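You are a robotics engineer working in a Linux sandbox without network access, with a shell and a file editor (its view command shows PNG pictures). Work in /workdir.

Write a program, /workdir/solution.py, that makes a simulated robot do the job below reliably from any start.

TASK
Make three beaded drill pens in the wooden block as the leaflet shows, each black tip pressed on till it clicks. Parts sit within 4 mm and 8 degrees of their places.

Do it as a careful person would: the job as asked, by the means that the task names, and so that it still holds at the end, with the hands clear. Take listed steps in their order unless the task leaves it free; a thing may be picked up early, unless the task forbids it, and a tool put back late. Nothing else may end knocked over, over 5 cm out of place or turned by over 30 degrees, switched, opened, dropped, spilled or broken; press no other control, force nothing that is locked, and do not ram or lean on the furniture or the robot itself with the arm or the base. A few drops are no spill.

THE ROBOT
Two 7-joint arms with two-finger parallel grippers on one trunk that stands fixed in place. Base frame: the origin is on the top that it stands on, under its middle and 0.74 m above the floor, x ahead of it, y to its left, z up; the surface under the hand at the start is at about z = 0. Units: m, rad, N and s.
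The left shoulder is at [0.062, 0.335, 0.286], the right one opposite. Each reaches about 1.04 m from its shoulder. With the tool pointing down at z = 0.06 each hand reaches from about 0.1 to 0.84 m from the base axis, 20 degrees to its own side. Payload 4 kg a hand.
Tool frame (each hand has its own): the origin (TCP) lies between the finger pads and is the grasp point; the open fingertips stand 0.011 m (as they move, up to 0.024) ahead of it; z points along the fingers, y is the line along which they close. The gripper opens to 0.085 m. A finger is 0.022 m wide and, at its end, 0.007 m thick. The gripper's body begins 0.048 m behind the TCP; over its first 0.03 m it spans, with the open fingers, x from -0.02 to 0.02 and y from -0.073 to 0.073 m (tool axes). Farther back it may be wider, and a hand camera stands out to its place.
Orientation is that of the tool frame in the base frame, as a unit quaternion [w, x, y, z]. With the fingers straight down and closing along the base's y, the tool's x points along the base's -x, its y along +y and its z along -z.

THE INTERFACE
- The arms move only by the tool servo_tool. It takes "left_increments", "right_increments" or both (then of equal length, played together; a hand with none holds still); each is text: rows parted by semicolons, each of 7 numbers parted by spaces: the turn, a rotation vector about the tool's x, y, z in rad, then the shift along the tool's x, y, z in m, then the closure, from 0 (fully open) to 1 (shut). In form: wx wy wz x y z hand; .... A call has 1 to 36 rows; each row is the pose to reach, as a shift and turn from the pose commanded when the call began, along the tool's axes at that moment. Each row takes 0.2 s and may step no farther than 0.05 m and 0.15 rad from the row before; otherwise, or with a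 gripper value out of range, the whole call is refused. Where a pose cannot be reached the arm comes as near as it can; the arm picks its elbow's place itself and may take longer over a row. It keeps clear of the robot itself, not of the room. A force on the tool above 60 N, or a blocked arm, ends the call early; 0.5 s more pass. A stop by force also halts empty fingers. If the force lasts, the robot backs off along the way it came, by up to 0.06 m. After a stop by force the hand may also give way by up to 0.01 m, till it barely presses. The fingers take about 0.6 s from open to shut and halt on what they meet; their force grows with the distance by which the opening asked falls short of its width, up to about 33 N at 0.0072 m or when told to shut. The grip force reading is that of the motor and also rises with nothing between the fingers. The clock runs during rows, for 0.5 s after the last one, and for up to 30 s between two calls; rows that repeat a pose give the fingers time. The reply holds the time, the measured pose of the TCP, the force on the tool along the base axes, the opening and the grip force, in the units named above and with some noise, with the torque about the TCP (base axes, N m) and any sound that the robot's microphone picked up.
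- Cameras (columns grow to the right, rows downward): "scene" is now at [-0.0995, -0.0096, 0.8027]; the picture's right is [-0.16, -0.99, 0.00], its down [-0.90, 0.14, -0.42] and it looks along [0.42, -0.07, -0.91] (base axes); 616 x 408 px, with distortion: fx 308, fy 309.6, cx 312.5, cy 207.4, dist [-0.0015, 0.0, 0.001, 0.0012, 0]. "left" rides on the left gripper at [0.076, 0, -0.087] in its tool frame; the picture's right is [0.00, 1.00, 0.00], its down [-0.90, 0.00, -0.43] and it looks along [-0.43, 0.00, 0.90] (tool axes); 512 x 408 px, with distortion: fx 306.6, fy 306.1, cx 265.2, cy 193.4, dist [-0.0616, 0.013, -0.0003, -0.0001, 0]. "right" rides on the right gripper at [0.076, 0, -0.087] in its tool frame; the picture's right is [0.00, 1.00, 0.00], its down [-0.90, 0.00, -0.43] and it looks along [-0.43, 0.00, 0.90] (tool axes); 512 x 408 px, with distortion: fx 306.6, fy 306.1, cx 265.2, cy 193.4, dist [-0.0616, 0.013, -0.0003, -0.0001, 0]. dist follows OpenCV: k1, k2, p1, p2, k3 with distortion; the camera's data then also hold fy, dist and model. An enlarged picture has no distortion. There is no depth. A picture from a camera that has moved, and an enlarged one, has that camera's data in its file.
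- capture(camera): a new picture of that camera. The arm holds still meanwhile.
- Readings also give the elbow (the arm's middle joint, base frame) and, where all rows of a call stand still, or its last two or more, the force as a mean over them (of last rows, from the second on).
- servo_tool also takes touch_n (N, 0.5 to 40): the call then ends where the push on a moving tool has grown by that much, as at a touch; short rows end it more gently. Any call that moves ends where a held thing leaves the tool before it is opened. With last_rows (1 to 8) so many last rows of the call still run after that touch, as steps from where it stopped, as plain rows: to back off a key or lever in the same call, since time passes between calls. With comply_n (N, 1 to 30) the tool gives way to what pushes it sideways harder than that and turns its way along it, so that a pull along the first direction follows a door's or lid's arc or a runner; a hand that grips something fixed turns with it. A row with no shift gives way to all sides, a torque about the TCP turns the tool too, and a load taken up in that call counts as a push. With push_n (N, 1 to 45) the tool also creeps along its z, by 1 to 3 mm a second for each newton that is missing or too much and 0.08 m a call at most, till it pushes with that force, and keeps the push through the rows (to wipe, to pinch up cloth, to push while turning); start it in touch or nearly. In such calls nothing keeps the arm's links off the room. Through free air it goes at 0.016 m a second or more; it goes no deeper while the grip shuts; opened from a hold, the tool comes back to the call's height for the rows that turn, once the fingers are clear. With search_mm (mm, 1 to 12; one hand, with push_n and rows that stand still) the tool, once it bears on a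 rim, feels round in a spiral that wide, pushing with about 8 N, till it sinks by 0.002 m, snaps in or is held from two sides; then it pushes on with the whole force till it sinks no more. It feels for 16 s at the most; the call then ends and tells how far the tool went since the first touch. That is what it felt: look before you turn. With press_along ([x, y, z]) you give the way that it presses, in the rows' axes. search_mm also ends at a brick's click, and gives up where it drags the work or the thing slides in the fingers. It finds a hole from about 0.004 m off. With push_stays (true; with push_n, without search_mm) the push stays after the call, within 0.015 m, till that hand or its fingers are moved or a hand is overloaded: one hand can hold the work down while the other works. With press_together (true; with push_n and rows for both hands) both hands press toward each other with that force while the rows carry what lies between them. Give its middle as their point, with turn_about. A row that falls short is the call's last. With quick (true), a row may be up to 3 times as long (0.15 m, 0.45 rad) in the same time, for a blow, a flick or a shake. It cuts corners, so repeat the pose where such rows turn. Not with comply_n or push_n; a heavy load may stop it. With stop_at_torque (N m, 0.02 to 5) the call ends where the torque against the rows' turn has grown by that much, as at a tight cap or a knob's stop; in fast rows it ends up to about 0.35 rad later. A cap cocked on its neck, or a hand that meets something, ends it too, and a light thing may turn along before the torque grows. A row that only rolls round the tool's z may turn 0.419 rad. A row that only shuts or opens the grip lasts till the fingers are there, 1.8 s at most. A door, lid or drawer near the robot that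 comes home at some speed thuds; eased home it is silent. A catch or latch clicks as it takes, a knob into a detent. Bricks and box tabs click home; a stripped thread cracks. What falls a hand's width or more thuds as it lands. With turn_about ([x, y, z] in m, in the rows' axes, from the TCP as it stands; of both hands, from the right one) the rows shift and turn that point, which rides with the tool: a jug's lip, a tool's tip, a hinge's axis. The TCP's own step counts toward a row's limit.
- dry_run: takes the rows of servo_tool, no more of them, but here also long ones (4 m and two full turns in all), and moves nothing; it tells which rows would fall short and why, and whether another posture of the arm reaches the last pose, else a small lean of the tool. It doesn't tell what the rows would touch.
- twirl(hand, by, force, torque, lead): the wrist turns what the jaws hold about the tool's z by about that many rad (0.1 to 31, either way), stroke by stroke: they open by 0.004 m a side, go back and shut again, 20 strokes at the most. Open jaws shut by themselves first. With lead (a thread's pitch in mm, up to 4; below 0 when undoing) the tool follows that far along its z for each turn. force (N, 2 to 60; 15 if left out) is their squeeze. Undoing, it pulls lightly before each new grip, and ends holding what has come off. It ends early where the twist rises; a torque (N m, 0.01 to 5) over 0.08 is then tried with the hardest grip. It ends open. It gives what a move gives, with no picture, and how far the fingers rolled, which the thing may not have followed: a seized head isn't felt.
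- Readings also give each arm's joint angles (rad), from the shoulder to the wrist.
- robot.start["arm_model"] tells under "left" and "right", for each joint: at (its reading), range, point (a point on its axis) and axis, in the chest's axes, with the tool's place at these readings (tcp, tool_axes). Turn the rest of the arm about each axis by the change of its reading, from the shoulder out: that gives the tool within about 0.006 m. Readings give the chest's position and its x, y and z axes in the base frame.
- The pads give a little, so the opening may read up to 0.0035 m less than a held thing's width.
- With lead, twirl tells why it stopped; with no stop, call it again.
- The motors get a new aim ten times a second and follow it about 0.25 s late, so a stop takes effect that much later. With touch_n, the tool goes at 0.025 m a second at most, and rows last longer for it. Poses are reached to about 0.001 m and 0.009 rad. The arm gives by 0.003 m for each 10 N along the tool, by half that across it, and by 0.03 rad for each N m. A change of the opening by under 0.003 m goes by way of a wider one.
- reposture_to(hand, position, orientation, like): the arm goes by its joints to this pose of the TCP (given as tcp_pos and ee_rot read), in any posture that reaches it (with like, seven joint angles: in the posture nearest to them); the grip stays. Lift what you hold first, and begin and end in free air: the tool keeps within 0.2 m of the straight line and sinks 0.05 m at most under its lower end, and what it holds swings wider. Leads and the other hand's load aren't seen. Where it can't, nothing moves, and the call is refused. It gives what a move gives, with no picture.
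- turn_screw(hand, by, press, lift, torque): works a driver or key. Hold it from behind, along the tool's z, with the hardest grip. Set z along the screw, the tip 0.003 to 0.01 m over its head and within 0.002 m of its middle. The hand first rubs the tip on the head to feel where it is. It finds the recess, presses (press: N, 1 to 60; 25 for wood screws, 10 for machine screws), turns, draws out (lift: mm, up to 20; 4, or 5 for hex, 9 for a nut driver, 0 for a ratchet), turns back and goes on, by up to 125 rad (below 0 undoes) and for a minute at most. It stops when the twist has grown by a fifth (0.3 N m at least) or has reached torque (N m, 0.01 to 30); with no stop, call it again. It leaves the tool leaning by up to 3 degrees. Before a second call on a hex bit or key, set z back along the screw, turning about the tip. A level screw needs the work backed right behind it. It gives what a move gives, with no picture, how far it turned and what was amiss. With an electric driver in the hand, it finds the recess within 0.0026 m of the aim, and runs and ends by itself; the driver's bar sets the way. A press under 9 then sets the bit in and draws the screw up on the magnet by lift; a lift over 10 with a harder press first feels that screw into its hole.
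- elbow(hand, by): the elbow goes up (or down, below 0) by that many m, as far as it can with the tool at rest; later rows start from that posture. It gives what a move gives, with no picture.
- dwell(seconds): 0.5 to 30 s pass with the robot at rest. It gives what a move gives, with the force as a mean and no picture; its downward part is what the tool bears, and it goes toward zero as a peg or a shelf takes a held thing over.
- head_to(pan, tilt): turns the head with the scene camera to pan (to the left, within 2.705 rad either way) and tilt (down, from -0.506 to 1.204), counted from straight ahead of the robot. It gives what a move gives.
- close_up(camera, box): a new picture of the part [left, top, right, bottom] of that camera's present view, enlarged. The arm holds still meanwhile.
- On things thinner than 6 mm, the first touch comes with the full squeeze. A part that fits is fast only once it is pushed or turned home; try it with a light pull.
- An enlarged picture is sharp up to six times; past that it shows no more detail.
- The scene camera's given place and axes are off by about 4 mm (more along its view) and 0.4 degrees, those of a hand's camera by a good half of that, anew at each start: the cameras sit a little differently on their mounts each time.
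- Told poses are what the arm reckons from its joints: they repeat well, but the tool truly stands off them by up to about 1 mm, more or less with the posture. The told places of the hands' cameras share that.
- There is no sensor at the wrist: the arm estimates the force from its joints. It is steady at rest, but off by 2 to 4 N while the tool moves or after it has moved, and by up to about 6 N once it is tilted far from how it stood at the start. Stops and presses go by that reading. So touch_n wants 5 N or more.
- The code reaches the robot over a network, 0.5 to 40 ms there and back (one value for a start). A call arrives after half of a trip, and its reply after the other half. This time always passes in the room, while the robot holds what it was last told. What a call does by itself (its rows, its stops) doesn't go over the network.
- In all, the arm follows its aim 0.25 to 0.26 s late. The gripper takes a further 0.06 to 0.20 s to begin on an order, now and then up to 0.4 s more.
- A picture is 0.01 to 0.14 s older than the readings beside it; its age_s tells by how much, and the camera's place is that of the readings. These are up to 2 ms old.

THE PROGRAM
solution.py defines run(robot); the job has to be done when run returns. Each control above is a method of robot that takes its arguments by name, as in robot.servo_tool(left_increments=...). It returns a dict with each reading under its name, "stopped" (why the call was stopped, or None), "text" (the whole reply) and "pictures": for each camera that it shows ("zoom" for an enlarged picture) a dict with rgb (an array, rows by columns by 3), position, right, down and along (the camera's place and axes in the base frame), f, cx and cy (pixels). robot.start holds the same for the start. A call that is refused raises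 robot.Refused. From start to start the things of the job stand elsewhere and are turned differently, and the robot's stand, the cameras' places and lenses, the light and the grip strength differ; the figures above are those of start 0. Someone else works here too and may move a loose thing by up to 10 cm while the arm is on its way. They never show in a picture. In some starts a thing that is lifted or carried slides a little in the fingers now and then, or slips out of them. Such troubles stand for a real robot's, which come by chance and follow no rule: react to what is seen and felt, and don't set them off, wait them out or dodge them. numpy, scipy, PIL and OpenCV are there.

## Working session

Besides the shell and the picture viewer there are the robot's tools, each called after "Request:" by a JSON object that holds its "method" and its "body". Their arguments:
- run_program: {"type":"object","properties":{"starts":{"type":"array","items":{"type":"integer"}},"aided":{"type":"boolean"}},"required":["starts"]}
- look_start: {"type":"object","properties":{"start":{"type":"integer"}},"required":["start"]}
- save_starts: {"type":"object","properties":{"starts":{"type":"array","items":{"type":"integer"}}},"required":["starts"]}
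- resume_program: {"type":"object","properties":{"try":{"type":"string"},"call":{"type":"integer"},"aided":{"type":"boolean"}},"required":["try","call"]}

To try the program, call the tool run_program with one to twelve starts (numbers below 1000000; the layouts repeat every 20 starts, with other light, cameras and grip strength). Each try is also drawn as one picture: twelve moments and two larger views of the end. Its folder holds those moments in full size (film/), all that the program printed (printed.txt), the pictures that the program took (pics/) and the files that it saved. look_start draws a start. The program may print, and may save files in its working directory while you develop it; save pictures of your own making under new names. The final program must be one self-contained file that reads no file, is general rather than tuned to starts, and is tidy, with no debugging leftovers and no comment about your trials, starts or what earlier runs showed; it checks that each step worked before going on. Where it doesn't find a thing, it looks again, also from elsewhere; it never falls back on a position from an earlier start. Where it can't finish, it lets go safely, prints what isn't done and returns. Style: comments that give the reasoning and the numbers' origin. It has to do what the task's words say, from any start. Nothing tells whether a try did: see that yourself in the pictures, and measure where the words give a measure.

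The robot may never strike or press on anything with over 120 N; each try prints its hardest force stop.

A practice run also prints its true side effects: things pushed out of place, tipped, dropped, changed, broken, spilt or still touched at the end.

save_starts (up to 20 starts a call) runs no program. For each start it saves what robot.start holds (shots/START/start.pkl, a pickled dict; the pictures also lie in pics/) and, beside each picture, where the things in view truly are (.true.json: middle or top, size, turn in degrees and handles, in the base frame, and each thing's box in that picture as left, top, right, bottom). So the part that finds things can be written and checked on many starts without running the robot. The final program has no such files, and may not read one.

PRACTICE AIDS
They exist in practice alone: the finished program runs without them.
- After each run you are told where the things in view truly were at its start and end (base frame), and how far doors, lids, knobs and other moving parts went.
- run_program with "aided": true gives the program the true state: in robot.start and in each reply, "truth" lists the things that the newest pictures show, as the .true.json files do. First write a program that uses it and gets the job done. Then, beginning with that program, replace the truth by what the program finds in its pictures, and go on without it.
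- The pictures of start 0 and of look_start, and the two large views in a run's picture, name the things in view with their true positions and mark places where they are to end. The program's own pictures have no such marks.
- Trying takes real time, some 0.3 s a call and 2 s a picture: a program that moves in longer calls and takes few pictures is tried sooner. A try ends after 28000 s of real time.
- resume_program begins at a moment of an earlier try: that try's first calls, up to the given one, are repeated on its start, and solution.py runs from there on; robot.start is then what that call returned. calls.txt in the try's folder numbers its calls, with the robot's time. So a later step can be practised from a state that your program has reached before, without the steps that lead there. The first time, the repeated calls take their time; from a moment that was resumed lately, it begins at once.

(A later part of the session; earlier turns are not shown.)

```bash
cd /workdir && cat dev/p4_kit.py dev/p4b_fingers.py dev/p5_motion.py
```

```text
# ------------------------------------------------------------------------------------------------
# The kit. All sizes were measured in enlarged pictures. A part's frame sits in its middle, with z
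# along its axis, pointing up when the part is in its place.
# ------------------------------------------------------------------------------------------------

def lathe(profile, facets):
    """The corners of a turned body, from (height, radius) pairs in mm."""
    around = np.arange(facets) * 2 * np.pi / facets
    return np.array([(r * np.cos(a), r * np.sin(a), z) for z, r in profile for a in around]) / 1000


def rings(height, radius, facets):
    """The rims of a bore at the lower and the upper end, as marks."""
    closed = np.arange(facets + 1) % facets
    return [(lathe([(end * height, radius)], facets)[closed], end * Z) for end in (-1, 1)]


@dataclass(eq=False)
class Shape:
    kind: str
    pieces: list        # convex bodies, as their corners
    marks: list
    stretches: list     # where the fingers may hold it: width, and from where to where along the axis
    period: float       # the turn about the axis after which it looks the same; 0 if it is round
    reversible: bool    # whether both ends are alike

    def __post_init__(self):
        self.corners = np.vstack(self.pieces)
        self.foot, self.length = self.corners[:, 2].min(), np.ptp(self.corners[:, 2])
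        self.radius = np.hypot(self.corners[:, 0], self.corners[:, 1]).max()
        self.width = max(width for width, _, _ in self.stretches)
        self.model = Model(self.pieces, self.marks)

    def solids(self, frame):
        return [cylinder(*apply(frame, np.outer([piece[:, 2].min(), piece[:, 2].max()], Z)),
                         np.hypot(piece[:, 0], piece[:, 1]).max()) for piece in self.pieces]

    def spheres(self, frame):
        heights = np.linspace(-0.5, 0.5, 7) * max(self.length - 2 * self.radius, 0)
        return placed(np.array([(0, 0, z, self.radius, 0.003) for z in heights]), frame)


BARREL = Shape("barrel", [lathe([(-60.3, 1.15), (-53.5, 1.15)], 16),                    # brass nib
                          lathe([(-53.5, 2), (-46, 5), (9.5, 5)], 24),                  # body
                          lathe([(-28.5, 7.5), (-25.5, 7.5)], 24),                      # collar
                          lathe([(9.5, 1.4), (58.8, 1.4), (60.3, 0.7)], 16)],           # rod
               [], [(0.0028, 0.0095, 0.058), (0.010, -0.0255, 0.0095)], 0, False)
GRIP = Shape("grip", [lathe([(-17, 7.5), (-13, 9), (13, 9), (17, 7.5)], 24)],
             rings(16, 5.3, 24), [(0.018, -0.013, 0.013)], 0, True)
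TALL_BEAD = Shape("bead", [lathe([(-7.5, 5.5), (-4.6, 8.5), (4.6, 8.5), (7.5, 5.5)], 12)],
                  rings(7.5, 3.3, 12) + rings(6, 1.9, 12), [(0.0164, -0.0046, 0.0046)], np.pi / 6, True)
WIDE_BEAD = Shape("bead", [lathe([(-6.5, 7), (-3.7, 9.5), (3.7, 9.5), (6.5, 7)], 8)],
                  rings(6.5, 3.3, 8) + rings(5.1, 1.9, 8), [(0.0176, -0.0037, 0.0037)], np.pi / 4, True)
BLADE = np.array([(x, y, z) for x in (-1.3, 1.3) for y in (-5.2, 5.2) for z in (3.3, 11)]) / 1000
TIP = Shape("tip", [lathe([(-12, 6.75), (1.8, 6.75)], 24), BLADE], rings(12, 3.3, 24)[:1],
            [(0.0135, -0.012, 0.0018)], np.pi, False)
COLLAR_AT = -0.0285

# The leaflet's steps 2 to 7, each for the left, the middle and the right pen.
STEPS = [("silver",) * 3, ("lilac",) * 3, ("red", "green", "purple"), ("orange", "teal", "pink"),
         ("yellow", "blue", "white"), ("black",) * 3]
SHAPE_OF = {colour: shape for step, shape in
            zip(STEPS, (BARREL, GRIP, TALL_BEAD, WIDE_BEAD, TALL_BEAD, TIP)) for colour in step}


@dataclass(eq=False)
class Part:
    colour: str
    frame: np.ndarray
    score: float = 1.0      # how well the picture that showed it bore it out

    @property
    def shape(self):
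        return SHAPE_OF[self.colour]

    @property
    def position(self):
        return self.frame[:3, 3]

    @property
    def axis(self):
        return self.frame[:3, 2]

    @property
    def upright(self):
        return abs(self.axis[2]) > 0.995

    @property
    def name(self):
        return f"{self.colour} {self.shape.kind}"


# The bench's frame lies on the table under the block's middle hole, with y along the row of holes.
BOARD_TOP, BLOCK_TOP = 0.009, 0.049
BODY_TOP, ROD_TOP = BLOCK_TOP - COLLAR_AT + np.array([0.0098, 0.0603])     # of a barrel in its hole
BOARD = ([-0.100, -0.400, 0], [0.160, 0.400, BOARD_TOP])
BLOCK = ([-0.052, -0.105, BOARD_TOP], [0.028, 0.105, BLOCK_TOP])
TRAY = ([-0.135, 0.434, 0], [0.43, 0.70, 0.062])
TABLE = ([-0.375, -0.570, -0.2], [0.44, 0.70, 0])       # walls stand behind it and to its right
HOLES = np.array([(0, y, BLOCK_TOP) for y in (0.065, 0, -0.065)])
DOTS = np.array([hole - x * X for hole in HOLES for x in (0.0185, 0.030, 0.0415)])     # the colour legend
RAILS, SLOTS = (-0.0336, 0.0095), (0.160, 0.220, 0.280)
# A barrel lies in a slot with its nib forward, or turned round about the middle between the rails.
RACK = np.array([pose([np.mean(RAILS) + 0.017 * way, y, 0.034], frame_along(way * X, Z))
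                 for y in SLOTS for way in (-1, 1)])


def cuboid(low, high):
    return np.array([(x, y, z) for x in (low[0], high[0]) for y in (low[1], high[1]) for z in (low[2], high[2])])


def rectangle(left, right, bottom, top):
    return np.array([(0, left, bottom), (0, right, bottom), (0, right, top), (0, left, top), (0, left, bottom)]), -X


RACK_BOXES = [([x - 0.004, 0.140, BOARD_TOP], [x + 0.004, 0.300, 0.0292]) for x in RAILS] + [
    ([x - 0.004, y - 0.0095, 0.0292], [x + 0.004, y + 0.0095, 0.0340]) for x in RAILS for y in SLOTS]     # cheeks
CIRCLES = [(centre + rings(1, 5.1, 24)[1][0] * [1, 1, 0], Z) for centre in (*HOLES, *DOTS)]
BLOCK_MODEL = Model([cuboid(*BLOCK)], CIRCLES, 0.002)
BOARD_MODEL = Model([cuboid(*corners) for corners in (BOARD, *RACK_BOXES[:2])], [], 0.003)
BENCH_MODEL = Model([cuboid(*corners) for corners in (BLOCK, BOARD, *RACK_BOXES[:2])], CIRCLES, 0.003)
# The leaflet is an A3 sheet that leans back; the dark view from above is at its lower right.
LEAFLET_LEAN, SHEET, PANEL = 0.56, (0.210, -0.210, 0.003, 0.300), (-0.010, -0.190, 0.014, 0.081)
LEAFLET_MODEL = Model([], [rectangle(*SHEET), rectangle(*PANEL)], 0.004)


@dataclass
class Bench:
    """Everything that stands on the table."""
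    frame: np.ndarray                                       # of the board
    block: np.ndarray                                       # the same, till the loose block is shifted
    leaflet: np.ndarray                                     # middle of its foot, z up its face
    loose: list = field(default_factory=list)
    pens: list = field(default_factory=lambda: [[], [], []])
    decoys: list = field(default_factory=list)              # what a close look showed not to be a part

    @property
    def parts(self):
        return self.loose + sum(self.pens, [])

    def point(self, *local):
        return apply(self.frame, [local])[0]

    def local(self, corners, points):
        """The points in the frame that these corners are given in."""
        frame = self.block if corners is BLOCK else self.frame
        return (np.asarray(points) - frame[:3, 3]) @ frame[:3, :3]

    def over(self, corners, point, border=0.0):
        at = self.local(corners, point)[:2]
        return np.all(at > np.subtract(corners[0][:2], border)) and np.all(at < np.add(corners[1][:2], border))

    def move_block(self, frame):
        for part in sum(self.pens, []):
            part.frame = frame @ np.linalg.inv(self.block) @ part.frame
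        self.block = frame

    def seat(self, pen, shape):
        """The place of the next part on this pen, turned as the leaflet's view from above has it. The
        grip rests on the barrel's collar, the first bead on the top of its body."""
        if shape is BARREL:
            height = -COLLAR_AT
        elif shape is GRIP:
            height = 0.003 - shape.foot
        else:
            height = BODY_TOP - BLOCK_TOP + sum(part.shape.length for part in self.pens[pen][2:]) - shape.foot
        return self.block @ pose(HOLES[pen] + height * Z)

    def missing(self, colour):
        """How many parts of this colour the pens still lack."""
        return sum(STEPS, ()).count(colour) - sum(part.colour == colour for part in sum(self.pens, []))

    def furniture(self):
        return [box(self.frame, *corners) for corners in (
            BOARD, TRAY, ([-1, -1, -0.2], [1, 1.5, 0]), ([-1, -1, 0], [1, TABLE[0][1], 2]),
            ([TABLE[1][0], -1, 0], [1, 1.5, 2]), ([-0.11, 0.47, 0], [0.43, 1.2, 0.11]))     # cloths in the tray
        ] + [box(self.block, *BLOCK), box(self.leaflet, [-0.003, -0.215, 0], [0.05, 0.215, 0.303])]

    def solids(self, without=None):
        solids = self.furniture() + [box(self.frame, *corners) for corners in RACK_BOXES]
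        for x in (-0.050, 0.010, 0.070):
            solids.append(cylinder(self.point(x, 0.360, 0), self.point(x, 0.360, 0.026), 0.004))
        for x in (-0.055, 0, 0.055):
            solids += [cylinder(self.point(x, y, 0), self.point(x, y, 0.015), 0.002)
                       for y in (-0.160, -0.215, -0.270, -0.340)]
        return solids + [solid for part in self.parts if part is not without
                         for solid in part.shape.solids(part.frame)]

    def cover(self, point, without=()):
        """The things near this point, which may hide some of what is there."""
        return [(BOARD_MODEL, self.frame), (BLOCK_MODEL, self.block)] + [
            (part.shape.model, part.frame) for part in self.parts
            if part not in without and np.linalg.norm((part.position - point)[:2]) < 0.08]


def slab(outline, low, high):
    """A flat body between two values of y, from its outline in x and z."""
    return np.array([(x, y, z) for x, z in outline for y in (low, high)])


def finger_model(opening, pads_only=False):
    """Pads, fingers, links and palm in the tool's frame. A pad is 22 by 37 mm with rounded corners; a pale
    stripe runs along its side, from 1.6 to 6.6 mm behind its face."""
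    face, tip = opening / 2, fingertips(opening)
    rear, quarter = tip - 0.0372, np.linspace(0, np.pi / 2, 5)
    corner = np.column_stack([0.0066 + 0.0044 * np.cos(quarter), tip - 0.0044 * (1 - np.sin(quarter))])
    outline = np.vstack([corner, corner * [-1, 1], [(0.011, rear), (-0.011, rear)]])
    bodies = [slab(outline, face, face + 0.0066),
              slab([(x, z) for x in (-0.007, 0.007) for z in (tip - 0.006, rear)], face + 0.0066, face + 0.013),
              np.array([(x, y, z) for x in (-0.0175, 0.0175) for y, z in (
                  (face + 0.003, rear - 0.004), (face + 0.03, rear - 0.006), (0.071, -0.075), (0.006, -0.06))]),
              slab([(x, z) for x in (-0.04, 0.04) for z in (-0.075, -0.3)], 0, 0.042)]
    stripe = np.array([(0.011, face + 0.0016, z) for z in (tip - 0.0044, rear)])
    mirrors = ([1, 1, 1], [1, -1, 1])
    return Model([body * mirror for body in bodies[:1 if pads_only else None] for mirror in mirrors],
                 [(stripe * mirror, X) for mirror in mirrors])


def camera_correction(views, tool):
    """Where a hand's camera truly sits, told by where it sees the open pads. This also leaves out the
    arm's own error, which the told camera pose shares with the told tool pose."""
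    pads = finger_model(FULL_OPENING, pads_only=True)
    pads.points = pads.points - CAMERA_AT
    told = tool @ pose(CAMERA_AT)
    fit = Fit(pads, told, [0.0025] * 3 + [0.003] * 3, tool[:3, :3]).refine(
        views, (0.003, 0.0015, 0.0008, 0.0004, 0.0002, 0.0001), draws=1000)
    camera = views[0].told
    return np.linalg.inv(camera) @ told @ np.linalg.inv(fit.frame) @ camera, fit.score


# ------------------------------------------------------------------------------------------------
# Moving the arms
# ------------------------------------------------------------------------------------------------

class Trouble(Exception):
    """A step didn't work. The job lets go of what it holds, looks again and has another try."""


class Hopeless(Trouble):
    """No other try can help."""


# A row may step 0.05 m and 0.15 rad; a call may have 36 rows.
ROW_STEP, ROW_TURN, CALL_ROWS = 0.046, 0.138, 36
# What was planned has to stay possible when the true poses differ from the planned ones by this much.
SLACK = 0.0012
# Resting places, their y counted from the block: high enough for the other arm to work below and to
# leave the head's view free. The right one is as far out as the wall beside the table lets it be.
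REST = {"left": pose([0.33, 0.55, 0.36], tool_rotation(0)), "right": pose([0.38, -0.455, 0.42], tool_rotation(0))}


def room_at(hand, tools, joints, spheres, solids, enough):
    """The clearance of the hand, and that of the arm, at each of these poses."""
    elbow, wrist, _ = forward(hand, joints)
    return np.array([clearance(placed(spheres, tools), solids, enough),
                     clearance(arm_spheres(hand, elbow, wrist), solids, enough)])


def arc(hand, start, goal):
    """The tool's path if the joints turn evenly. It goes round the arm's own column and takes the wrist
    the way round that its range allows."""
    ends = inverse(hand, np.array([start, goal]))[0]
    path = forward(hand, np.linspace(*ends, 200))[2]
    distance, angle = gap(path[1:], path[:-1])
    effort = np.concatenate([[0], np.cumsum(np.maximum(distance / ROW_STEP, angle / ROW_TURN))])
    shares = np.interp(np.linspace(0, effort[-1], int(effort[-1]) + 2)[1:], effort, np.linspace(0, 1, 200))
    return forward(hand, ends[0] + shares[:, None] * (ends[1] - ends[0]))[2]


def lifted(hand, tool, height):
    """The pose raised to this height, or as far toward it as the arm can reach."""
    poses = shifted(tool, np.outer(np.linspace(0, max(height - tool[2, 3], 0), 12), Z))
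    return poses[max(np.logical_and.accumulate(inverse(hand, poses)[1] > -0.05).sum() - 1, 0)]


def route(hand, start, goal, spheres, solids, lowest=0):
    """Rows that go up, across and down, at the lowest height that leaves room; None if none does. The arm
    follows late and so cuts corners: the middle of a long way needs up to 18 mm more than its ends."""
    best, most = None, 0.3
    for height in (0, 0.07, 0.10, 0.14, 0.18, 0.22, 0.27, 0.33, 0.40):
        first, last = (lifted(hand, end, max(height, lowest)) for end in (start, goal))
        across = arc(hand, first, last)
        corners = [start, first, *across, last, goal]
        legs = [straight(a, b, 0.014) for a, b in zip(corners, corners[1:])]
        fine = np.concatenate(legs)
        away = np.minimum(gap(fine, start)[0], np.linalg.norm((fine - goal)[:, :2, 3], axis=-1))
        by_hand, by_arm = room_at(hand, fine, inverse(hand, fine)[0], spheres, solids, 0.02) + SLACK
        # Straight up is the hand's way out of wherever it is; the arm is drawn 19 mm too thick all round.
        share = min((by_hand / (0.0005 + np.minimum(0.2 * away, 0.018)))[len(legs[0]):].min(), 1 + by_arm.min() / 0.019)
        if share > most:
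            up, down = (straight(a, b, 0.035) if gap(a, b)[0] > 0 else np.empty((0, 4, 4))
                        for a, b in ((start, first), (last, goal)))
            best, most = (up, across, down), share + 0.1
        if share > 1:
            break
    return best


class Arms:
    """The robot's readings, and moves that keep clear of the bench."""

    def __init__(self, robot):
        self.robot, self.reply, self.bench = robot, robot.start, None
        self.asked = {hand: FULL_OPENING for hand in HANDS}
        self.rest_poses = {hand: self.tool(hand) for hand in HANDS}
        self.load = None        # the part that is held,
        self.holder = None      # the hand that holds it,
        self.hold = None        # and its pose in that tool's frame
        self.clicks = 0

    def call(self, control, **arguments):
        try:
            reply = getattr(self.robot, control)(**arguments)
        except self.robot.Refused as refusal:
            raise Trouble(f"{control} was refused: {refusal}") from None
        self.clicks += any(word in str(reply.get("heard")) for word in ("snap", "click"))
        if "left_tcp_pos" in reply:
            self.reply = reply
        return reply

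    def tool(self, hand):
        w, x, y, z = self.reply[hand + "_ee_rot"]
        return pose(self.reply[hand + "_tcp_pos"], Rotation.from_quat([x, y, z, w]).as_matrix())

    def joints(self, hand):
        return np.array(self.reply[hand + "_joint angles"])

    def opening(self, hand):
        return self.reply[hand + "_gripper_width"]

    def grips(self, hand):
        """Whether something keeps the fingers from shutting as far as they were asked to."""
        return self.opening(hand) > max(self.asked[hand], 0) + 0.0015

    def force(self, hand):
        return np.array(self.reply[hand + "_wrist_force"])

    def rows(self, hand, path):
        steps = np.linalg.inv(self.tool(hand)) @ path
        closure = np.clip(1 - self.asked[hand] / FULL_OPENING, 0, 1)
        table = np.column_stack([Rotation.from_matrix(steps[:, :3, :3]).as_rotvec(), steps[:, :3, 3],
                                 np.full(len(steps), closure)])
        return {hand + "_increments": ";".join(" ".join(f"{v:.5f}" for v in row) for row in table)}

    def play(self, hand, path, **options):
        """Run through the poses; tell why the robot stopped early, if it did."""
        for piece in np.array_split(path, -(-len(path) // CALL_ROWS)) if len(path) else ():
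            if gap(self.tool(hand), piece[0])[0] > 0.0495 or gap(self.tool(hand), piece[0])[1] > 0.1485:
                return "the arm fell short"
            reply = self.call("servo_tool", **self.rows(hand, piece), **options)
            if reply["stopped"]:
                return reply["stopped"]
        return None

    def line(self, hand, goal, step=0.02, **options):
        return self.play(hand, straight(self.tool(hand), goal, step), **options)

    def settle(self, hand, goal):
        """A long move ends up to 2 mm short. A short one makes that up, and brings the arm to rest."""
        for _ in range(3):
            self.line(hand, goal)
            distance, angle = gap(self.tool(hand), goal)
            if distance < 0.0003 and angle < 0.005:
                break

    def set_opening(self, hand, opening):
        """One row that only works the fingers lasts till they are there."""
        self.asked[hand] = opening
        self.call("servo_tool", **{hand + "_increments":
                                   f"0 0 0 0 0 0 {np.clip(1 - opening / FULL_OPENING, 0, 1):.4f}"})

    def holds(self, hand):
        return self.load is not None and self.holder == hand

    def load_frame(self):
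        return self.tool(self.holder) @ self.hold

    def obstacles(self, hand, without=None, resting=False):
        """All that this arm must not touch; the other arm as it stands, or as it will rest."""
        idle, solids = other(hand), TRUNK + (self.bench.solids(without) if self.bench else [])
        if self.holds(idle):
            solids += self.load.shape.solids(self.load_frame())
        elif resting and not self.rests(idle):
            return solids + arm_solids(idle, inverse(idle, self.rest_poses[idle])[0])
        return solids + arm_solids(idle, self.joints(idle), self.opening(idle))

    def outline(self, hand):
        if self.holds(hand):
            return np.vstack([hand_spheres(self.opening(hand)), self.load.shape.spheres(self.hold)])
        return hand_spheres(self.asked[hand])

    def travel(self, hand, goal, lowest=0):
        """Move through free air. Rows are quick, but let the elbow wander; where it would wander far
        or come near the wall, the arm crosses by its joints instead, which also rights the elbow."""
        way = route(hand, self.tool(hand), goal, self.outline(hand), self.obstacles(hand), lowest)
        if way is None:
            raise Trouble(f"the {hand} arm finds no free way")
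        up, across, down = way
        path = np.concatenate([up, across, down])
        course = follow(hand, self.joints(hand), path)
        elbows, wrists, _ = forward(hand, course)
        strays = np.linalg.norm(elbows - forward(hand, inverse(hand, path)[0])[0], axis=-1)
        if (strays[-1] < 0.10 and np.all(np.abs(course) < JOINT_LIMIT - 0.02)
                and clearance(arm_spheres(hand, elbows, wrists), self.obstacles(hand)).min() > 0):
            stopped = self.play(hand, path)
        else:
            stopped = self.play(hand, up)
            try:
                stopped = stopped or self.reposture(hand, across[-1])
            except Trouble:     # the robot itself wants more room for that
                if lowest > 0.3:
                    raise
                return self.travel(hand, goal, max(lowest, across[-1, 2, 3]) + 0.07)
            stopped = stopped or self.play(hand, down)
        distance, angle = gap(self.tool(hand), goal)
        if stopped or distance > 0.01 or angle > 0.05:
            raise Trouble(f"the {hand} arm didn't arrive: {stopped or 'it fell short'}")

    def reposture(self, hand, goal):
        return self.call("reposture_to", hand=hand, position=goal[:3, 3].tolist(),
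                         orientation=Rotation.from_matrix(goal[:3, :3]).as_quat()[[3, 0, 1, 2]].tolist(),
                         like=inverse(hand, goal)[0].tolist())["stopped"]

    def rests(self, hand):
        return gap(self.tool(hand), self.rest_poses[hand])[0] < 0.02

    def rest(self, hand):
        if not self.rests(hand):
            self.travel(hand, self.rest_poses[hand])

    def rest_both(self):
        """The higher hand first: it may stand in the other's way."""
        for hand in sorted(HANDS, key=lambda hand: -self.tool(hand)[2, 3]):
            self.rest(hand)

    def bring(self, hand, goal, opening):
        """Take an empty hand there. The other arm rests meanwhile, unless it holds a part up to be seen."""
        if not self.holds(other(hand)):
            self.rest(other(hand))
        self.asked[hand] = opening
        self.travel(hand, goal)
        if abs(self.opening(hand) - opening) > 0.0015:
            self.set_opening(hand, opening)
        self.settle(hand, goal)
```

```bash
cd /workdir && cat dev/p6_plan.py
```

```text
# ------------------------------------------------------------------------------------------------
# Choosing a hand, a hold and a way to put the part down. Costs are in rough units of risk.
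# ------------------------------------------------------------------------------------------------

FINGER_GAP = 0.0045     # between each open pad and the part; camera and arm together err by about 1 mm
RELEASE_GAP = 0.0035    # the same when it is let go
TIGHT = 8.5             # a plan of this cost holds by a pad's corner and has hardly a millimetre of room
SLIDE = 0.032           # how far a part is drawn out of a corner
STANDOFF = 0.045        # from this far back the camera sees the part well ahead of the fingertips


@dataclass
class Goal:
    """Poses to choose from for a held part: its seat on a pen, or spots to set it down for a better hold."""
    shape: Shape
    spots: np.ndarray
    pen: int = None
    fall: float = 0         # it is let go so much higher than usual

    def __post_init__(self):
        # Each spot stands for all the turns, and for both ends, that are as good.
        step = self.shape.period if self.shape.period and self.pen is not None else np.radians(15)
        turns = pose(rotation=turn(Z, np.arange(0, 2 * np.pi - 1e-6, step)))
        if self.shape.reversible:
            turns = np.concatenate([turns, turns @ pose(rotation=turn(X, np.pi))])
        self.spots = (np.reshape(self.spots, (-1, 1, 4, 4)) @ turns).reshape(-1, 4, 4)

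    @property
    def rise(self):
        """How far above the spot the part is brought first: high enough to see what it goes onto."""
        if self.pen is None:
            return 0.03
        top = BLOCK_TOP if self.shape is BARREL else ROD_TOP
        return top + 0.010 + self.shape.radius - self.shape.foot - self.spots[0, 2, 3]

    @property
    def mouth(self):
        """Where the close fit begins: the hole in the block, the top of the barrel's body, or the rod's."""
        height = BLOCK_TOP if self.shape is BARREL else BODY_TOP if self.shape is GRIP else ROD_TOP
        return np.append(self.spots[0, :2, 3], height)

    @property
    def entry(self):
        """How far above its seat the part is then. A barrel's nib and cone go in first."""
        return self.mouth[2] - self.shape.foot - self.spots[0, 2, 3] - 0.0143 * (self.shape is BARREL)

    def tools(self, hold, slack=0):
        """The tool poses that put a part there that is held in this way. At a pen the hand's camera has to
        see the part from the side, and a tip has to be pressed along the fingers."""
        tools, give = self.spots @ np.linalg.inv(hold), 50 * slack
        tilts = tilt_of(tools) - give
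        if self.pen is None:
            return tools[(tilts < np.radians(58)) & (np.abs(tools[:, 2, 1]) < 0.4 + give)]
        sight = tools[:, 2, :3] @ unit(0.02 * Z - CAMERA_AT)
        seen = (sight > -0.945 - give / 3) & (sight < 0.1 + give) | (self.shape is BARREL)
        return tools[seen & (tilts < np.radians(20 if self.shape is TIP else 92))]


@dataclass
class Plan:
    hand: str
    pick: np.ndarray        # the tool's pose when the fingers shut
    width: float            # of what they shut on
    opening: float          # before that
    goal: Goal
    cost: float


def tilt_of(tools):
    return np.arccos(np.clip(-tools[..., 2, 2], -1, 1))


def standoff(tools, by=STANDOFF):
    return shifted(tools, -by * tools[..., :3, 2])


def within_pad(across, back):
    """How far inside a pad's rounded outline a point lies that is so far behind the fingertips."""
    beyond = np.stack([np.abs(across) - 0.0066, 0.0044 - back], -1)
    return 0.0044 - np.linalg.norm(np.maximum(beyond, 0), axis=-1) - np.minimum(beyond.max(-1), 0)


def holds(part, stretch):
    """Tool poses that take the part by its sides, and their costs. The spin is that of the closing line
    about the part's axis, the slant that of the fingers against the axis. Holds are of one kind if the
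    part then sits alike in the hand; the slant is a kind's first number."""
    shape, (width, low, high) = part.shape, stretch
    spins, slants = np.radians(grid((0, 360, 7.5 if shape.period else 10), (-180, 180, 15 if part.upright else 5)))
    rotations = part.frame[:3, :3] @ tool_rotation(spins, slants)
    rolls = np.arcsin(np.abs(rotations[:, 2, 1]).clip(max=1))
    phases = np.abs(wrap(spins + np.pi / 2 - shape.period / 2, shape.period)) / shape.period if shape.period else 0 * spins
    costs = 2 * rolls + 2 * tilt_of(rotations)
    if shape.kind == "bead":        # it would turn in the fingers till they have two flats
        costs += 3 * phases
    keep = (tilt_of(rotations) < np.radians(56)) & (rolls < np.radians(23))
    rotations, slants, phases, costs = rotations[keep], slants[keep], phases[keep], costs[keep]

    # Where the middle of the part's stretch lies on the pads, and how much of the stretch they then touch.
    across, back = (values[:, None] for values in grid((-0.008, 0.009, 0.002), (-0.004, 0.011, 0.0015)))
    length = high - low
    along = np.linspace(-0.5, 0.5, 15)[:, None, None] * length
    axis = part.axis @ rotations
    inside = within_pad(across + along * axis[:, 0], back - along * axis[:, 2])
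    touched = np.clip(inside / 0.002, 0, 1).mean(0) * length / min(length, 0.012)
    costs = costs + 3 * np.maximum(1 - touched, 0) + 400 * np.maximum(0.006 - inside.max(0), 0) + 60 * np.abs(across)
    place, way = np.nonzero((touched > 0.5) & (inside.max(0) > 0.0025))
    on_pad = np.column_stack([across, 0 * across, fingertips(width) - back])[place]
    middle = part.position + (low + high) / 2 * part.axis
    tools = pose(middle - np.einsum("nij,nj->ni", rotations[way], on_pad), rotations[way])
    return tools, costs[place, way], np.column_stack([slants[way], phases[way].round(2), place])


def pose_costs(hand, stages, solids, slack=0):
    """The cost of each of many ways to work, given as stages of tool poses and the hand's spheres there;
    infinite where one is out of reach or touches something. Also the joints at the first stage."""
    solved = [inverse(hand, tools) for tools, _ in stages]
    spare = np.min([spare for _, spare in solved], axis=0)
    room = np.where(spare > -30 * slack, 0.004, -1.0)
    for (tools, spheres), (joints, _) in zip(stages, solved):
        alive = room > -slack
        room[alive] = np.minimum(room[alive], room_at(hand, tools[alive], joints[alive], spheres, solids, 0.004).min(0))
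    costs = 2.5 * (1 - room / 0.004) ** 2 + 4 * np.maximum(0.2 - spare, 0)
    return np.where(room > -slack, costs, np.inf), solved[0][0]


def pick_costs(hand, part, tools, width, solids, finger_gap):
    shut, opened = hand_spheres(width), hand_spheres(width + 2 * finger_gap)
    line_of_sight = np.linspace([0, 0, STANDOFF + 0.02], CAMERA_AT, 24)[2:-8]
    looking = np.vstack([opened, np.column_stack([line_of_sight, np.zeros((len(line_of_sight), 2))])])
    thicker = [solid for solid in part.shape.solids(part.frame) if solid.half[0] > width / 2 + 0.002]
    return pose_costs(hand, [
        (tools, shut), (tools, opened), (standoff(tools, 0.012), opened), (standoff(tools, 0.026), opened),
        (standoff(tools), looking), (shifted(tools, 0.04 * Z), opened)], solids + thicker)


def placings(hand, goal, hold, width, solids, slack=0):
    """The tool poses for putting down a part that is held in this way, with their costs and joints."""
    tools, shut, opened = goal.tools(hold, slack), hand_spheres(width), hand_spheres(width + 2 * RELEASE_GAP)
    costs, joints = pose_costs(
        hand, [(standoff(shifted(tools, goal.fall * Z), back), opened) for back in (0, 0.02, STANDOFF)] +
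        [(shifted(tools, up * Z), shut) for up in np.linspace(goal.fall, goal.rise, 4)], solids, slack)
    return tools, costs + 1.5 * tilt_of(tools), joints


def within_reach(hand, tools, bounds, solids):
    """The holds that are worth a closer test, the cheapest first. Those of one rotation lie within 12 mm
    of each other, so one of them tells whether the arm and the bulk of the hand have room."""
    order = np.argsort(bounds)[:np.isfinite(bounds).sum()]
    _, first, alike = np.unique(tools[order, :3, :3].reshape(-1, 9) @ np.sqrt(np.arange(2, 11)),
                                return_index=True, return_inverse=True)
    spheres, samples = hand_spheres(0.02), tools[order[first]]
    joints, spare = inverse(hand, samples)
    room = room_at(hand, samples, joints, spheres[spheres[:, 3] > 0.02], solids, 0).min(0)
    return order[((spare > -0.05) & (room > -0.012))[alike]]


def best_plan(arms, part, stretch, goal, hands=HANDS, finger_gap=FINGER_GAP, inertia=0.25):
    """The cheapest hold that also lets the part be brought to its goal, or None. Holds are tried in the
    order of the least that they can cost, so the search can stop soon after the first that works."""
    (tools, own_costs, kinds), width = holds(part, stretch), stretch[0]
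    in_hand, bounds = np.linalg.inv(tools) @ part.frame, own_costs.copy()
    for slant, first in zip(*np.unique(kinds[:, 0], return_index=True)):
        bounds[kinds[:, 0] == slant] += 1.5 * tilt_of(goal.tools(in_hand[first])).min(initial=np.inf)
    if goal.pen is not None and part.shape is not BARREL:       # the rod must stay clear of the palm
        rod = in_hand[:, :3, 3] - np.sign(in_hand[:, 2:3, 2]) * in_hand[:, :3, 2] * (ROD_TOP - goal.spots[0, 2, 3])
        bounds[(rod[:, 2] < -0.044) & (np.abs(rod[:, 0]) < 0.025)] = np.inf
    solids = {hand: arms.obstacles(hand, part, resting=True) for hand in hands}
    queues = {hand: within_reach(hand, tools, bounds, solids[hand]) for hand in hands}
    best, onward, failures = Plan(None, None, width, width + 2 * finger_gap, goal, 100), {}, Counter()
    while True:
        options = []
        for hand, queue in queues.items():
            hopeless = [slant for (whose, slant), count in failures.items() if whose == hand and count > 12]
            batch, queues[hand] = np.split(
                queue[(bounds[queue] < best.cost - 1) & ~np.isin(kinds[queue, 0], hopeless)], [400])
            costs, joints = pick_costs(hand, part, tools[batch], width, solids[hand], finger_gap)
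            costs += inertia * np.abs(joints - inverse(hand, arms.tool(hand))[0]).max(-1) + 0.4 * arms.rests(hand)
            options += zip(costs + bounds[batch], costs + own_costs[batch], [hand] * len(batch), batch, joints)
        if not options:
            return best if best.hand else None
        for bound, cost, hand, i, joints in sorted(options, key=lambda option: option[0]):
            if bound > best.cost - 0.3:
                break
            if failures[hand, kinds[i, 0]] > 12:
                continue
            kind = (hand, *kinds[i])
            if kind not in onward:
                onward[kind] = placings(hand, goal, in_hand[i], width, solids[hand])
                failures[hand, kinds[i, 0]] += not np.isfinite(onward[kind][1]).any()
            places, costs, joints_there = onward[kind]
            costs = cost + costs + 0.25 * np.abs(joints_there - joints).max(-1)
            if costs.min(initial=np.inf) < best.cost - 0.2:
                laden = np.vstack([hand_spheres(width), part.shape.spheres(in_hand[i])])
                if (route(hand, arms.tool(hand), standoff(tools[i]), hand_spheres(best.opening), solids[hand]) and
                        route(hand, shifted(tools[i], 0.04 * Z), shifted(places[costs.argmin()], goal.rise * Z),
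                              laden, solids[hand])):
                    best = replace(best, hand=hand, pick=tools[i], cost=costs.min())
                else:
                    failures[hand, kinds[i, 0]] += 3


def first_plan(arms, part, goals, **options):
    """The plan for the first of the goals that has one, and by the first stretch that has one."""
    plans = (best_plan(arms, part, stretch, goal, **options) for goal in goals for stretch in part.shape.stretches)
    return next(filter(None, plans), None)


def free_places(bench, part):
    """A few places on the board to set a part down: roomy ones, and of those the ones near the block."""
    x, y = grid((-0.07, 0.135, 0.02), (-0.36, 0.37, 0.02))
    points = apply(bench.frame, np.column_stack([x, y, 0 * x + BOARD_TOP]))
    in_the_way = [solid for solid in bench.solids(part) + TRUNK if solid.frame[2, 3] > BOARD_TOP]
    room = np.min([solid.distance(points + 0.006 * Z) for solid in in_the_way], axis=0)
    merit, places = np.minimum(room, 0.06) - 0.05 * np.hypot(x - 0.06, y), []
    for i in np.argsort(-merit):
        if room[i] > 0.025 and all(np.linalg.norm(points[i] - place) > 0.1 for place in places):
            places.append(points[i])
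    return places[:3]


def standing_spots(bench, part):
    return [pose(place - part.shape.foot * Z) for place in free_places(bench, part)] if part.shape is not BARREL else []


def lying_spots(bench, part):
    if part.shape is BARREL:
        return [way for way in bench.frame @ RACK
                if all(gap(way, known.frame)[0] > 0.045 for known in bench.loose if known is not part)]
    return [pose(place + part.shape.width / 2 * Z, turn(Z, bearing) @ frame_along(X, Z))
            for place in free_places(bench, part)[:2]
            for bearing in np.arange(0, np.pi if part.shape.reversible else 6.2, np.pi / 4)]


def onward_goals(bench, part, pen):
    """Where a part may go next if it can be tipped up on the way: onto its pen, or else to stand. A short
    part that is tipped up has a corner of the pads below it, so it has to slip down the last few mm."""
    shape, spots = part.shape, standing_spots(bench, part)
    tipped = not part.upright and shape.length < 0.03
    goals = [Goal(shape, bench.seat(pen, shape), pen, 0.004 * (tipped and shape is not TIP))]
    return goals + [Goal(shape, spots, fall=0.0065 * tipped)] if spots and not part.upright else goals


def plan_for(arms, part, pen, **options):
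    """The plan that gets the part onto the pen, by way of another resting place if that is safer; or None."""
    bench = arms.bench
    direct = first_plan(arms, part, onward_goals(bench, part, pen), **options)
    if direct and direct.cost < TIGHT:
        return direct
    frame, rated = part.frame, []
    for part.frame in (standing_spots if part.upright else lying_spots)(bench, part):
        plan = first_plan(arms, part, onward_goals(bench, part, pen))
        rated += [(plan.cost, part.frame)] if plan and plan.cost < (direct.cost - 2 if direct else np.inf) else []
    part.frame = frame
    spots = [spot for cost, spot in rated if cost < min(cost for cost, _ in rated) + 1]
    detour = first_plan(arms, part, [Goal(part.shape, spots)], **options) if spots else None
    return min(filter(None, (direct, detour)), key=lambda plan: plan.cost, default=None)


def slide_for(arms, part):
    """A way to get a part out of a corner where no finger fits beside it: the open fingers come down
    astride it, as low as its surroundings let them, and move along their closing line. One pushes, and
    the other keeps it from rolling off. Gives hand, tool pose, opening and shift; or None."""
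    bench, points = arms.bench, apply(part.frame, part.shape.corners)
    floor, top = points[:, 2].min(), points[:, 2].max()
    beside = [solid for solid in bench.solids(part) + TRUNK if solid.frame[2, 3] + solid.extent[2] > floor + 0.004]
    options = []
    for bearing in np.arange(0, 6.2, np.pi / 12):
        axes = turn(Z, bearing)
        track = part.position * [1, 1, 0] + (floor + 0.005) * Z + np.outer(np.linspace(0, SLIDE, 7), axes[:, 1])
        room = np.min([solid.distance(track) for solid in beside], axis=0)
        low, high = (points @ axes).min(0), (points @ axes).max(0)
        opening = high[1] - low[1] + 2 * FINGER_GAP
        on_pin, frees = room[0] < 0.004, room.min() >= room[0] and room[-1] > min(room[0] + 0.0075, 0.05)
        falls = floor > BOARD_TOP / 2 and not bench.over(BOARD, track[-1], -0.012)
        if on_pin or falls or not frees or opening > FULL_OPENING:
            continue
        sides, tilts, heights = grid((0, 4, np.pi), (-0.75, 0.8, 0.25), (floor + 0.002, top - 0.0025, 0.001))
        rotations = tool_rotation(bearing + sides, tilts)
        # The lowest corner of the pads goes to that height, over the part's middle.
        corners = np.column_stack([0.0066 * np.sign(-rotations[:, 2, 0]).round(), 0 * tilts,
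                                   0 * tilts + fingertips(opening) - 0.0044])
        middle = axes @ (low + high) / 2 * [1, 1, 0] + np.outer(heights + 0.0044, Z)
        tools = pose(middle - np.einsum("nij,nj->ni", rotations, corners), rotations)
        stages = [(standoff(shifted(tools, share * SLIDE * axes[:, 1]), back), hand_spheres(opening))
                  for share in (0, 0.5, 1) for back in (0, STANDOFF)]
        for hand in HANDS:
            costs = (pose_costs(hand, stages, arms.obstacles(hand, part, resting=True))[0] + 2 * np.abs(tilts)
                     + 600 * (heights - floor) - 400 * min(room[-1], 0.06))
            options.append((costs.min(), hand, tools[costs.argmin()], opening, SLIDE * axes[:, 1]))
    cost, *way = min(options, key=lambda option: option[0], default=[np.inf])
    return way if cost < np.inf else None


def viewpoints(arms, point, distance, hands=HANDS, across=np.zeros(3)):
    """Hands and tool poses, the handiest first, that have the camera look at the point from this far;
    if a direction is given, then across it rather than along it."""
    rotations = tool_rotation(*grid((0, 6.2, np.pi / 12), (-0.45, 0.7, 0.225)))
    rotations = rotations[rotations[:, 2] @ CAMERA_LOOKS < -0.6]
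    tools = pose(point - rotations @ (CAMERA_AT + distance * CAMERA_LOOKS), rotations)
    options = []
    for hand in hands:
        solids = arms.obstacles(hand, resting=True)
        costs, joints = pose_costs(hand, [(tools, hand_spheres(0.03) + [0, 0, 0, 0, 0.008])], solids)
        costs += 2 * tilt_of(tools) + 0.4 * np.abs(joints - inverse(hand, arms.tool(hand))[0]).max(-1)
        costs += 5 * np.abs(rotations @ CAMERA_LOOKS @ across)
        free = np.flatnonzero(np.isfinite(costs))
        if len(free):
            beside = [solid for solid in solids if solid.distance(point) > 0.005]
            free = free[~hidden(apply(tools[free], [CAMERA_AT])[:, 0], point, beside)]
        options += [(costs[i] + 0.5 * arms.rests(hand), hand, tools[i]) for i in free]
    return [option[1:] for option in sorted(options, key=lambda option: option[0])]
```

```bash
cd /workdir && cat dev/p7_find.py
```

```text
# ------------------------------------------------------------------------------------------------
# Finding things in pictures
# ------------------------------------------------------------------------------------------------

# How each colour shows: its red, green and blue as shares of the strongest of the three, and the tone
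# of that one against the floor's. These are medians over pictures from all three cameras.
LOOKS = {"silver": (1, 0.90, 0.78, -0.21), "lilac": (1, 0.78, 0.89, -0.40), "red": (1, 0.32, 0.30, -0.11),
         "green": (0.50, 1, 0.47, -0.32), "purple": (0.87, 0.50, 1, -0.40), "orange": (1, 0.53, 0.21, 0.04),
         "teal": (0.41, 1, 0.93, -0.24), "pink": (1, 0.54, 0.66, 0.06), "yellow": (1, 0.81, 0.19, 0.06),
         "blue": (0.40, 0.57, 1, -0.26), "white": (1, 0.96, 0.88, 0.12), "black": (1, 0.90, 0.80, -1.10)}
COARSE = (0.003, 0.0015, 0.0007)                 # blurs for pictures with a pixel or two to the mm
FINE = (0.003, 0.0015, 0.0007, 0.0004, 0.0002)   # and for enlarged ones with eight or so
MEASURED = 1.0                                   # the score given to a part after a close look
STANDING, LEANING = np.pi / 2, 0.6               # slopes of a part's axis


def best_matches(view, frames, points, bright):
    """The few frames under which the picture is most nearly bright and dark at the points as told."""
    seen = view.tones_at(apply(frames, points)).mean(-1)
    agreement = unit(seen - seen.mean(-1, keepdims=True)) @ (bright - bright.mean())
    return frames[np.argsort(-agreement)[:8]]


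def find_block(view, model):
    """The dark block on its pale board, anywhere within the arms' reach."""
    x, y = grid((-0.09, 0.15, 0.012), (-0.13, 0.135, 0.012))
    beyond = np.maximum(np.abs(x + 0.012) - 0.040, np.abs(y) - 0.105)
    points = np.column_stack([x, y, np.where(beyond > 0, BOARD_TOP, BLOCK_TOP)])
    keep = (beyond < -0.004) | (beyond > np.where(x > 0, 0.025, 0.008))     # the block hides what is behind it
    x, y, yaw = grid((0.15, 0.52, 0.012), (-0.3, 0.3, 0.012), (-0.32, 0.33, 0.08))
    frames = best_matches(view, pose(np.column_stack([x, y, 0 * x]), turn(Z, yaw)), points[keep], beyond[keep] > 0)
    return best_fit([Fit(model, frame, [0.008, 0.008, 0, 0, 0, 0.04]) for frame in frames],
                    [view], (0.012, 0.006, 0.003))


def find_leaflet(view, bench_frame):
    """The white sheet with its dark panel, behind the board."""
    y, z = grid((-0.24, 0.25, 0.02), (-0.025, 0.11, 0.014))
    within = [(y < left) & (y > right) & (z > bottom) & (z < top) for left, right, bottom, top in (SHEET, PANEL)]
    points, shades = np.column_stack([0 * y, y, z]), np.select(within[::-1], [0, 1], 0.7)
    x, y, yaw = grid((0.16, 0.36, 0.012), (-0.3, 0.3, 0.012), (-0.32, 0.33, 0.08))
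    frames = bench_frame @ pose(np.column_stack([x, y, 0 * x]), turn(Z, yaw) @ turn(Y, LEAFLET_LEAN))
    return best_fit([Fit(LEAFLET_MODEL, frame, [0.008, 0.008, 0, 0, 0.01, 0.04])
                     for frame in best_matches(view, frames, points, shades)], [view], (0.012, 0.006, 0.003))


def floors(bench, view, point):
    """The places on the line of sight through the point where a small part could rest, each with the
    height of its floor. Near an edge there are two."""
    places, covered = [], False
    for corners in (BLOCK, BOARD, TABLE):
        place = view.level_with(point, corners[1][2] + 0.008)
        if bench.over(corners, place, 0.004) and not covered:
            places.append((place, corners[1][2]))
        covered = covered or bench.over(corners, place, -0.004)
    return places


class RestingFit(Fit):
    """One picture hardly tells how far off a part is; that it touches its floor does. So every pose is
    moved along the line of sight till it does."""

    def __init__(self, shape, eye, floor, *arguments):
        super().__init__(shape.model, *arguments)
        self.corners, self.eye, self.floor = shape.corners, eye, floor

    def pose_at(self, offset):
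        frame = super().pose_at(offset)
        sight = frame[:3, 3] - self.eye
        return shifted(frame, sight * (self.floor - apply(frame, self.corners)[:, 2].min()) / sight[2])


def slopes_of(shape):
    """How steeply a resting part's axis may rise, the commonest way first. A lying barrel sags from its
    collar toward its rod; any part may lean on an edge, a tip with either end."""
    if shape is BARREL:
        return -0.06, 0.15, -0.25
    return (STANDING, 0, LEANING, -LEANING) if shape is TIP else (STANDING, 0, LEANING)


def resting_fits(shape, view, point, floor, slope):
    """Guesses for a part that rests on this floor where the point shows, its axis at about this slope."""
    centre, support = view.level_with(point, floor + shape.width / 2), (shape, view.position, floor)
    if slope == STANDING:
        return [RestingFit(*support, pose(centre, turn(Z, yaw)), [0.003, 0.003, 0, 0, 0, 0.2 * bool(shape.period)])
                for yaw in np.arange(0, shape.period or 0.1, 0.4)]
    # A bead lies on a flat, and a tip with its blade any way up. What shows of a barrel is its body.
    rolls, rolling = ((0, 0.8, 1.6, 2.4), 0.3) if shape is TIP else ((shape.period / 2,), 0.1 * (slope > 0))
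    step, ahead, lengthwise = (0.26, 0.018, 0.012) if shape is BARREL else (0.52, 0, 0.16 * shape.length)
    spread = [0.002, 0.003, lengthwise, step / 2, 0.03 + 0.35 * abs(slope), rolling]
    fits = []
    for bearing in np.arange(0, np.pi if shape.reversible and not slope else 6.2, step):
        axes = turn(Z, bearing) @ turn(Y, -slope) @ frame_along(X, Z)
        fits += [RestingFit(*support, pose(centre + ahead * axes[:, 2], axes @ turn(Z, roll)), spread, axes)
                 for roll in rolls]
    return fits


def misfit(colour, tones, floor_tones):
    """How far these tones are from the colour's, in units of their usual scatter. Gloss makes a strong
    colour paler or deeper and lends black the hue of its floor; only greys differ by brightness."""
    middle, look = np.median(tones, axis=0), np.array(LOOKS[colour])
    error = np.append(np.exp(middle - middle.max()), middle.max() - floor_tones.max()) - look
    paler = np.append(1 - look[:3], 0)
    error -= 0.55 * paler * (error @ paler) / max(paler @ paler, 0.25)
    scatter = np.array([0.075, 0.06, 0.085, 0.2 if colour in ("silver", "white", "black") else 0.5])
    return np.linalg.norm(error / scatter) / (1.6 if colour == "black" else 1)


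def colour_misfit(view, part):
    """The same for what the picture shows within the part's outline."""
    corners = max(part.shape.pieces, key=len) * 0.85
    outline = cv2.convexHull(np.rint(view.project(apply(part.frame, corners))).astype(np.int32))
    within = cv2.fillConvexPoly(np.zeros(view.size[::-1], np.uint8), outline, 1) > 0
    around = part.position + 0.02 * turn(view.frame[:3, 2], np.arange(0, 6.2, 0.2)) @ view.frame[:3, 0]
    floor_tones = np.median(view.tones_at(around[None])[0], axis=0)
    return misfit(part.colour, view.tones[within], floor_tones) if within.any() else np.inf


def table_scale(view):
    return view.scale(view.level_with(view.position + view.ray(view.size / 2), 0))


def blobs(view):
    """Spots of about a bead's size that are more colourful, brighter or darker than what is round them:
    how marked each is, a point on the line of sight to it, the tones in its middle and those round it."""
    scale = table_scale(view)
    floor = np.log(cv2.medianBlur(view.rgb, int(0.025 * scale) * 2 + 1).astype(np.float32) + 12)
    change = cv2.GaussianBlur(view.tones, (0, 0), 1) - floor
    grey = change.mean(-1)
    near, reach = int(0.003 * scale) + 1, np.ones((int(0.008 * scale) * 2 + 1,) * 2, np.uint8)
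    for contrast in (3 * np.linalg.norm(change - grey[..., None], axis=-1), 2 * grey, -0.7 * grey):
        smooth = cv2.GaussianBlur(contrast.clip(0, 2), (0, 0), 0.0055 * scale)
        # The lesser of the two curvatures: a spot falls off every way, an edge or a seam only one way.
        xx, yy, xy = (cv2.Sobel(smooth, -1, *order, scale=(0.0055 * scale) ** 2 / 4)
                      for order in ((2, 0), (0, 2), (1, 1)))
        marked = cv2.GaussianBlur(-(xx + yy) - np.hypot(xx - yy, 2 * xy), (0, 0), 1)
        for row, column in np.argwhere((marked == cv2.dilate(marked, reach)) & (marked > 0.04)):
            if view.inside(np.array([column, row]), 0.014 * scale):
                tones = view.tones[row - near:row + near + 1, column - near:column + near + 1].reshape(-1, 3)
                yield marked[row, column], view, view.position + view.ray([column, row]), tones, floor[row, column]


def judged(views, bench, colour, fits, blurs, cover=(), draws=150):
    """The best of the guesses, as a part. Its score is that of its edges, less for a wrong colour and
    for being sunk in the board or the block."""
    fit = best_fit(fits, views, blurs, cover, draws)
    part = Part(colour, fit.frame)
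    points = apply(part.frame, part.shape.corners)
    sunk = max(np.minimum(bench.local(corners, points) - corners[0] + Z, corners[1] - bench.local(corners, points))
               .min(-1).max() for corners in (BOARD, BLOCK))
    part.score = fit.score - 0.02 * colour_misfit(views[-1], part) ** 2 - 0.15 * (sunk > 0.003)
    return part


def identify(view, bench, colour, point, blurs, enough, cover=(), draws=150):
    """How a part of this colour would best explain what shows at the point. Rarer ways to rest are
    tried only while the commoner ones score less than enough."""
    best = Part(colour, pose(point), -np.inf)
    for slope in slopes_of(SHAPE_OF[colour]):
        for _, floor in floors(bench, view, point) if best.score < enough else ():
            fits = resting_fits(SHAPE_OF[colour], view, point, floor, slope)
            part = judged([view], bench, colour, fits, blurs, cover, draws)
            part.score -= 0.03 * (0.1 < abs(slope) < STANDING)
            best = max(best, part, key=lambda part: part.score)
        if best.score < 0.05 and slope != STANDING:
            break
    return best


def covers(part, view, point, border):
    sight = view.position + np.outer(np.linalg.norm(part.position - view.position) + np.arange(-0.03, 0.03, 0.003),
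                                     unit(point - view.position))
    return min(solid.distance(sight).min() for solid in part.shape.solids(part.frame)) <= border


def sightings(views, bench, blockers):
    """The loose parts that these pictures seem to show."""
    wanted, found = [colour for colour in LOOKS if bench.missing(colour)], []
    for slot in (bench.frame @ RACK).reshape(-1, 2, 4, 4) if "silver" in wanted else ():
        middle = slot[:, :3, 3].mean(0)
        view = min(views, key=lambda view: np.abs(view.project(middle) / view.size - 0.5).max())
        if view.inside(view.project(middle), 0.03 * view.scale(middle)):
            fits = [Fit(BARREL.model, way, [0.003, 0.001, 0.0005, 0, 0, 0.01]) for way in slot]
            part = judged([view], bench, "silver", fits, COARSE)
            found += [part] * bool(part.score > 0.3)
    if len(found) >= bench.missing("silver") > 0:
        wanted.remove("silver")
    markings = apply(bench.block, np.vstack([HOLES, DOTS]))
    for marked, view, point, tones, floor_tones in sorted((blob for view in views for blob in blobs(view)),
                                                          key=lambda blob: -blob[0]):
        places = floors(bench, view, point)
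        if (not places or any(part.score > 0.33 and covers(part, view, point, 0.004) for part in found)
                or np.linalg.norm(markings - view.level_with(point, BLOCK_TOP), axis=-1).min() < 0.008
                or hidden(view.position, places[0][0], blockers)):
            continue
        rivals = [identify(view, bench, colour, point, COARSE, 0.38) for colour in wanted
                  if misfit(colour, tones, floor_tones) < 2.8]
        if rivals:
            found.append(max(rivals, key=lambda part: part.score))
            found[-1].score -= max(0.15 - marked, 0)
    return found


def in_plain_view(views, points, blockers):
    return np.any([view.inside(view.project(points), 0.02 * table_scale(view)) & (view.depth(points) > 0)
                   for view in views], axis=0) & ~hidden(views[0].position, points, blockers)


def notice(views, bench, blockers):
    """Bring the list of loose parts up to date with pictures from one place. Sure sightings are all
    kept, doubtful ones only while too few parts of their colour are known."""
    found = sightings(views, bench, blockers)
    for part in found:
        part.score -= 0.12 * sum(decoy.colour == part.colour and gap(decoy.frame, part.frame)[0] < 0.015
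                                 for decoy in bench.decoys)
    found += [part for part in bench.loose
              if part.score >= MEASURED or not in_plain_view(views, part.position, blockers)]
    bench.loose = []
    for part in sorted(found, key=lambda part: -part.score):
        lacking = sum(known.colour == part.colour for known in bench.loose) < bench.missing(part.colour)
        if (part.score > (0.27 if lacking else 0.42)
                and all(gap(part.frame, known.frame)[0] > 0.013 for known in bench.loose)):
            bench.loose.append(part)
```

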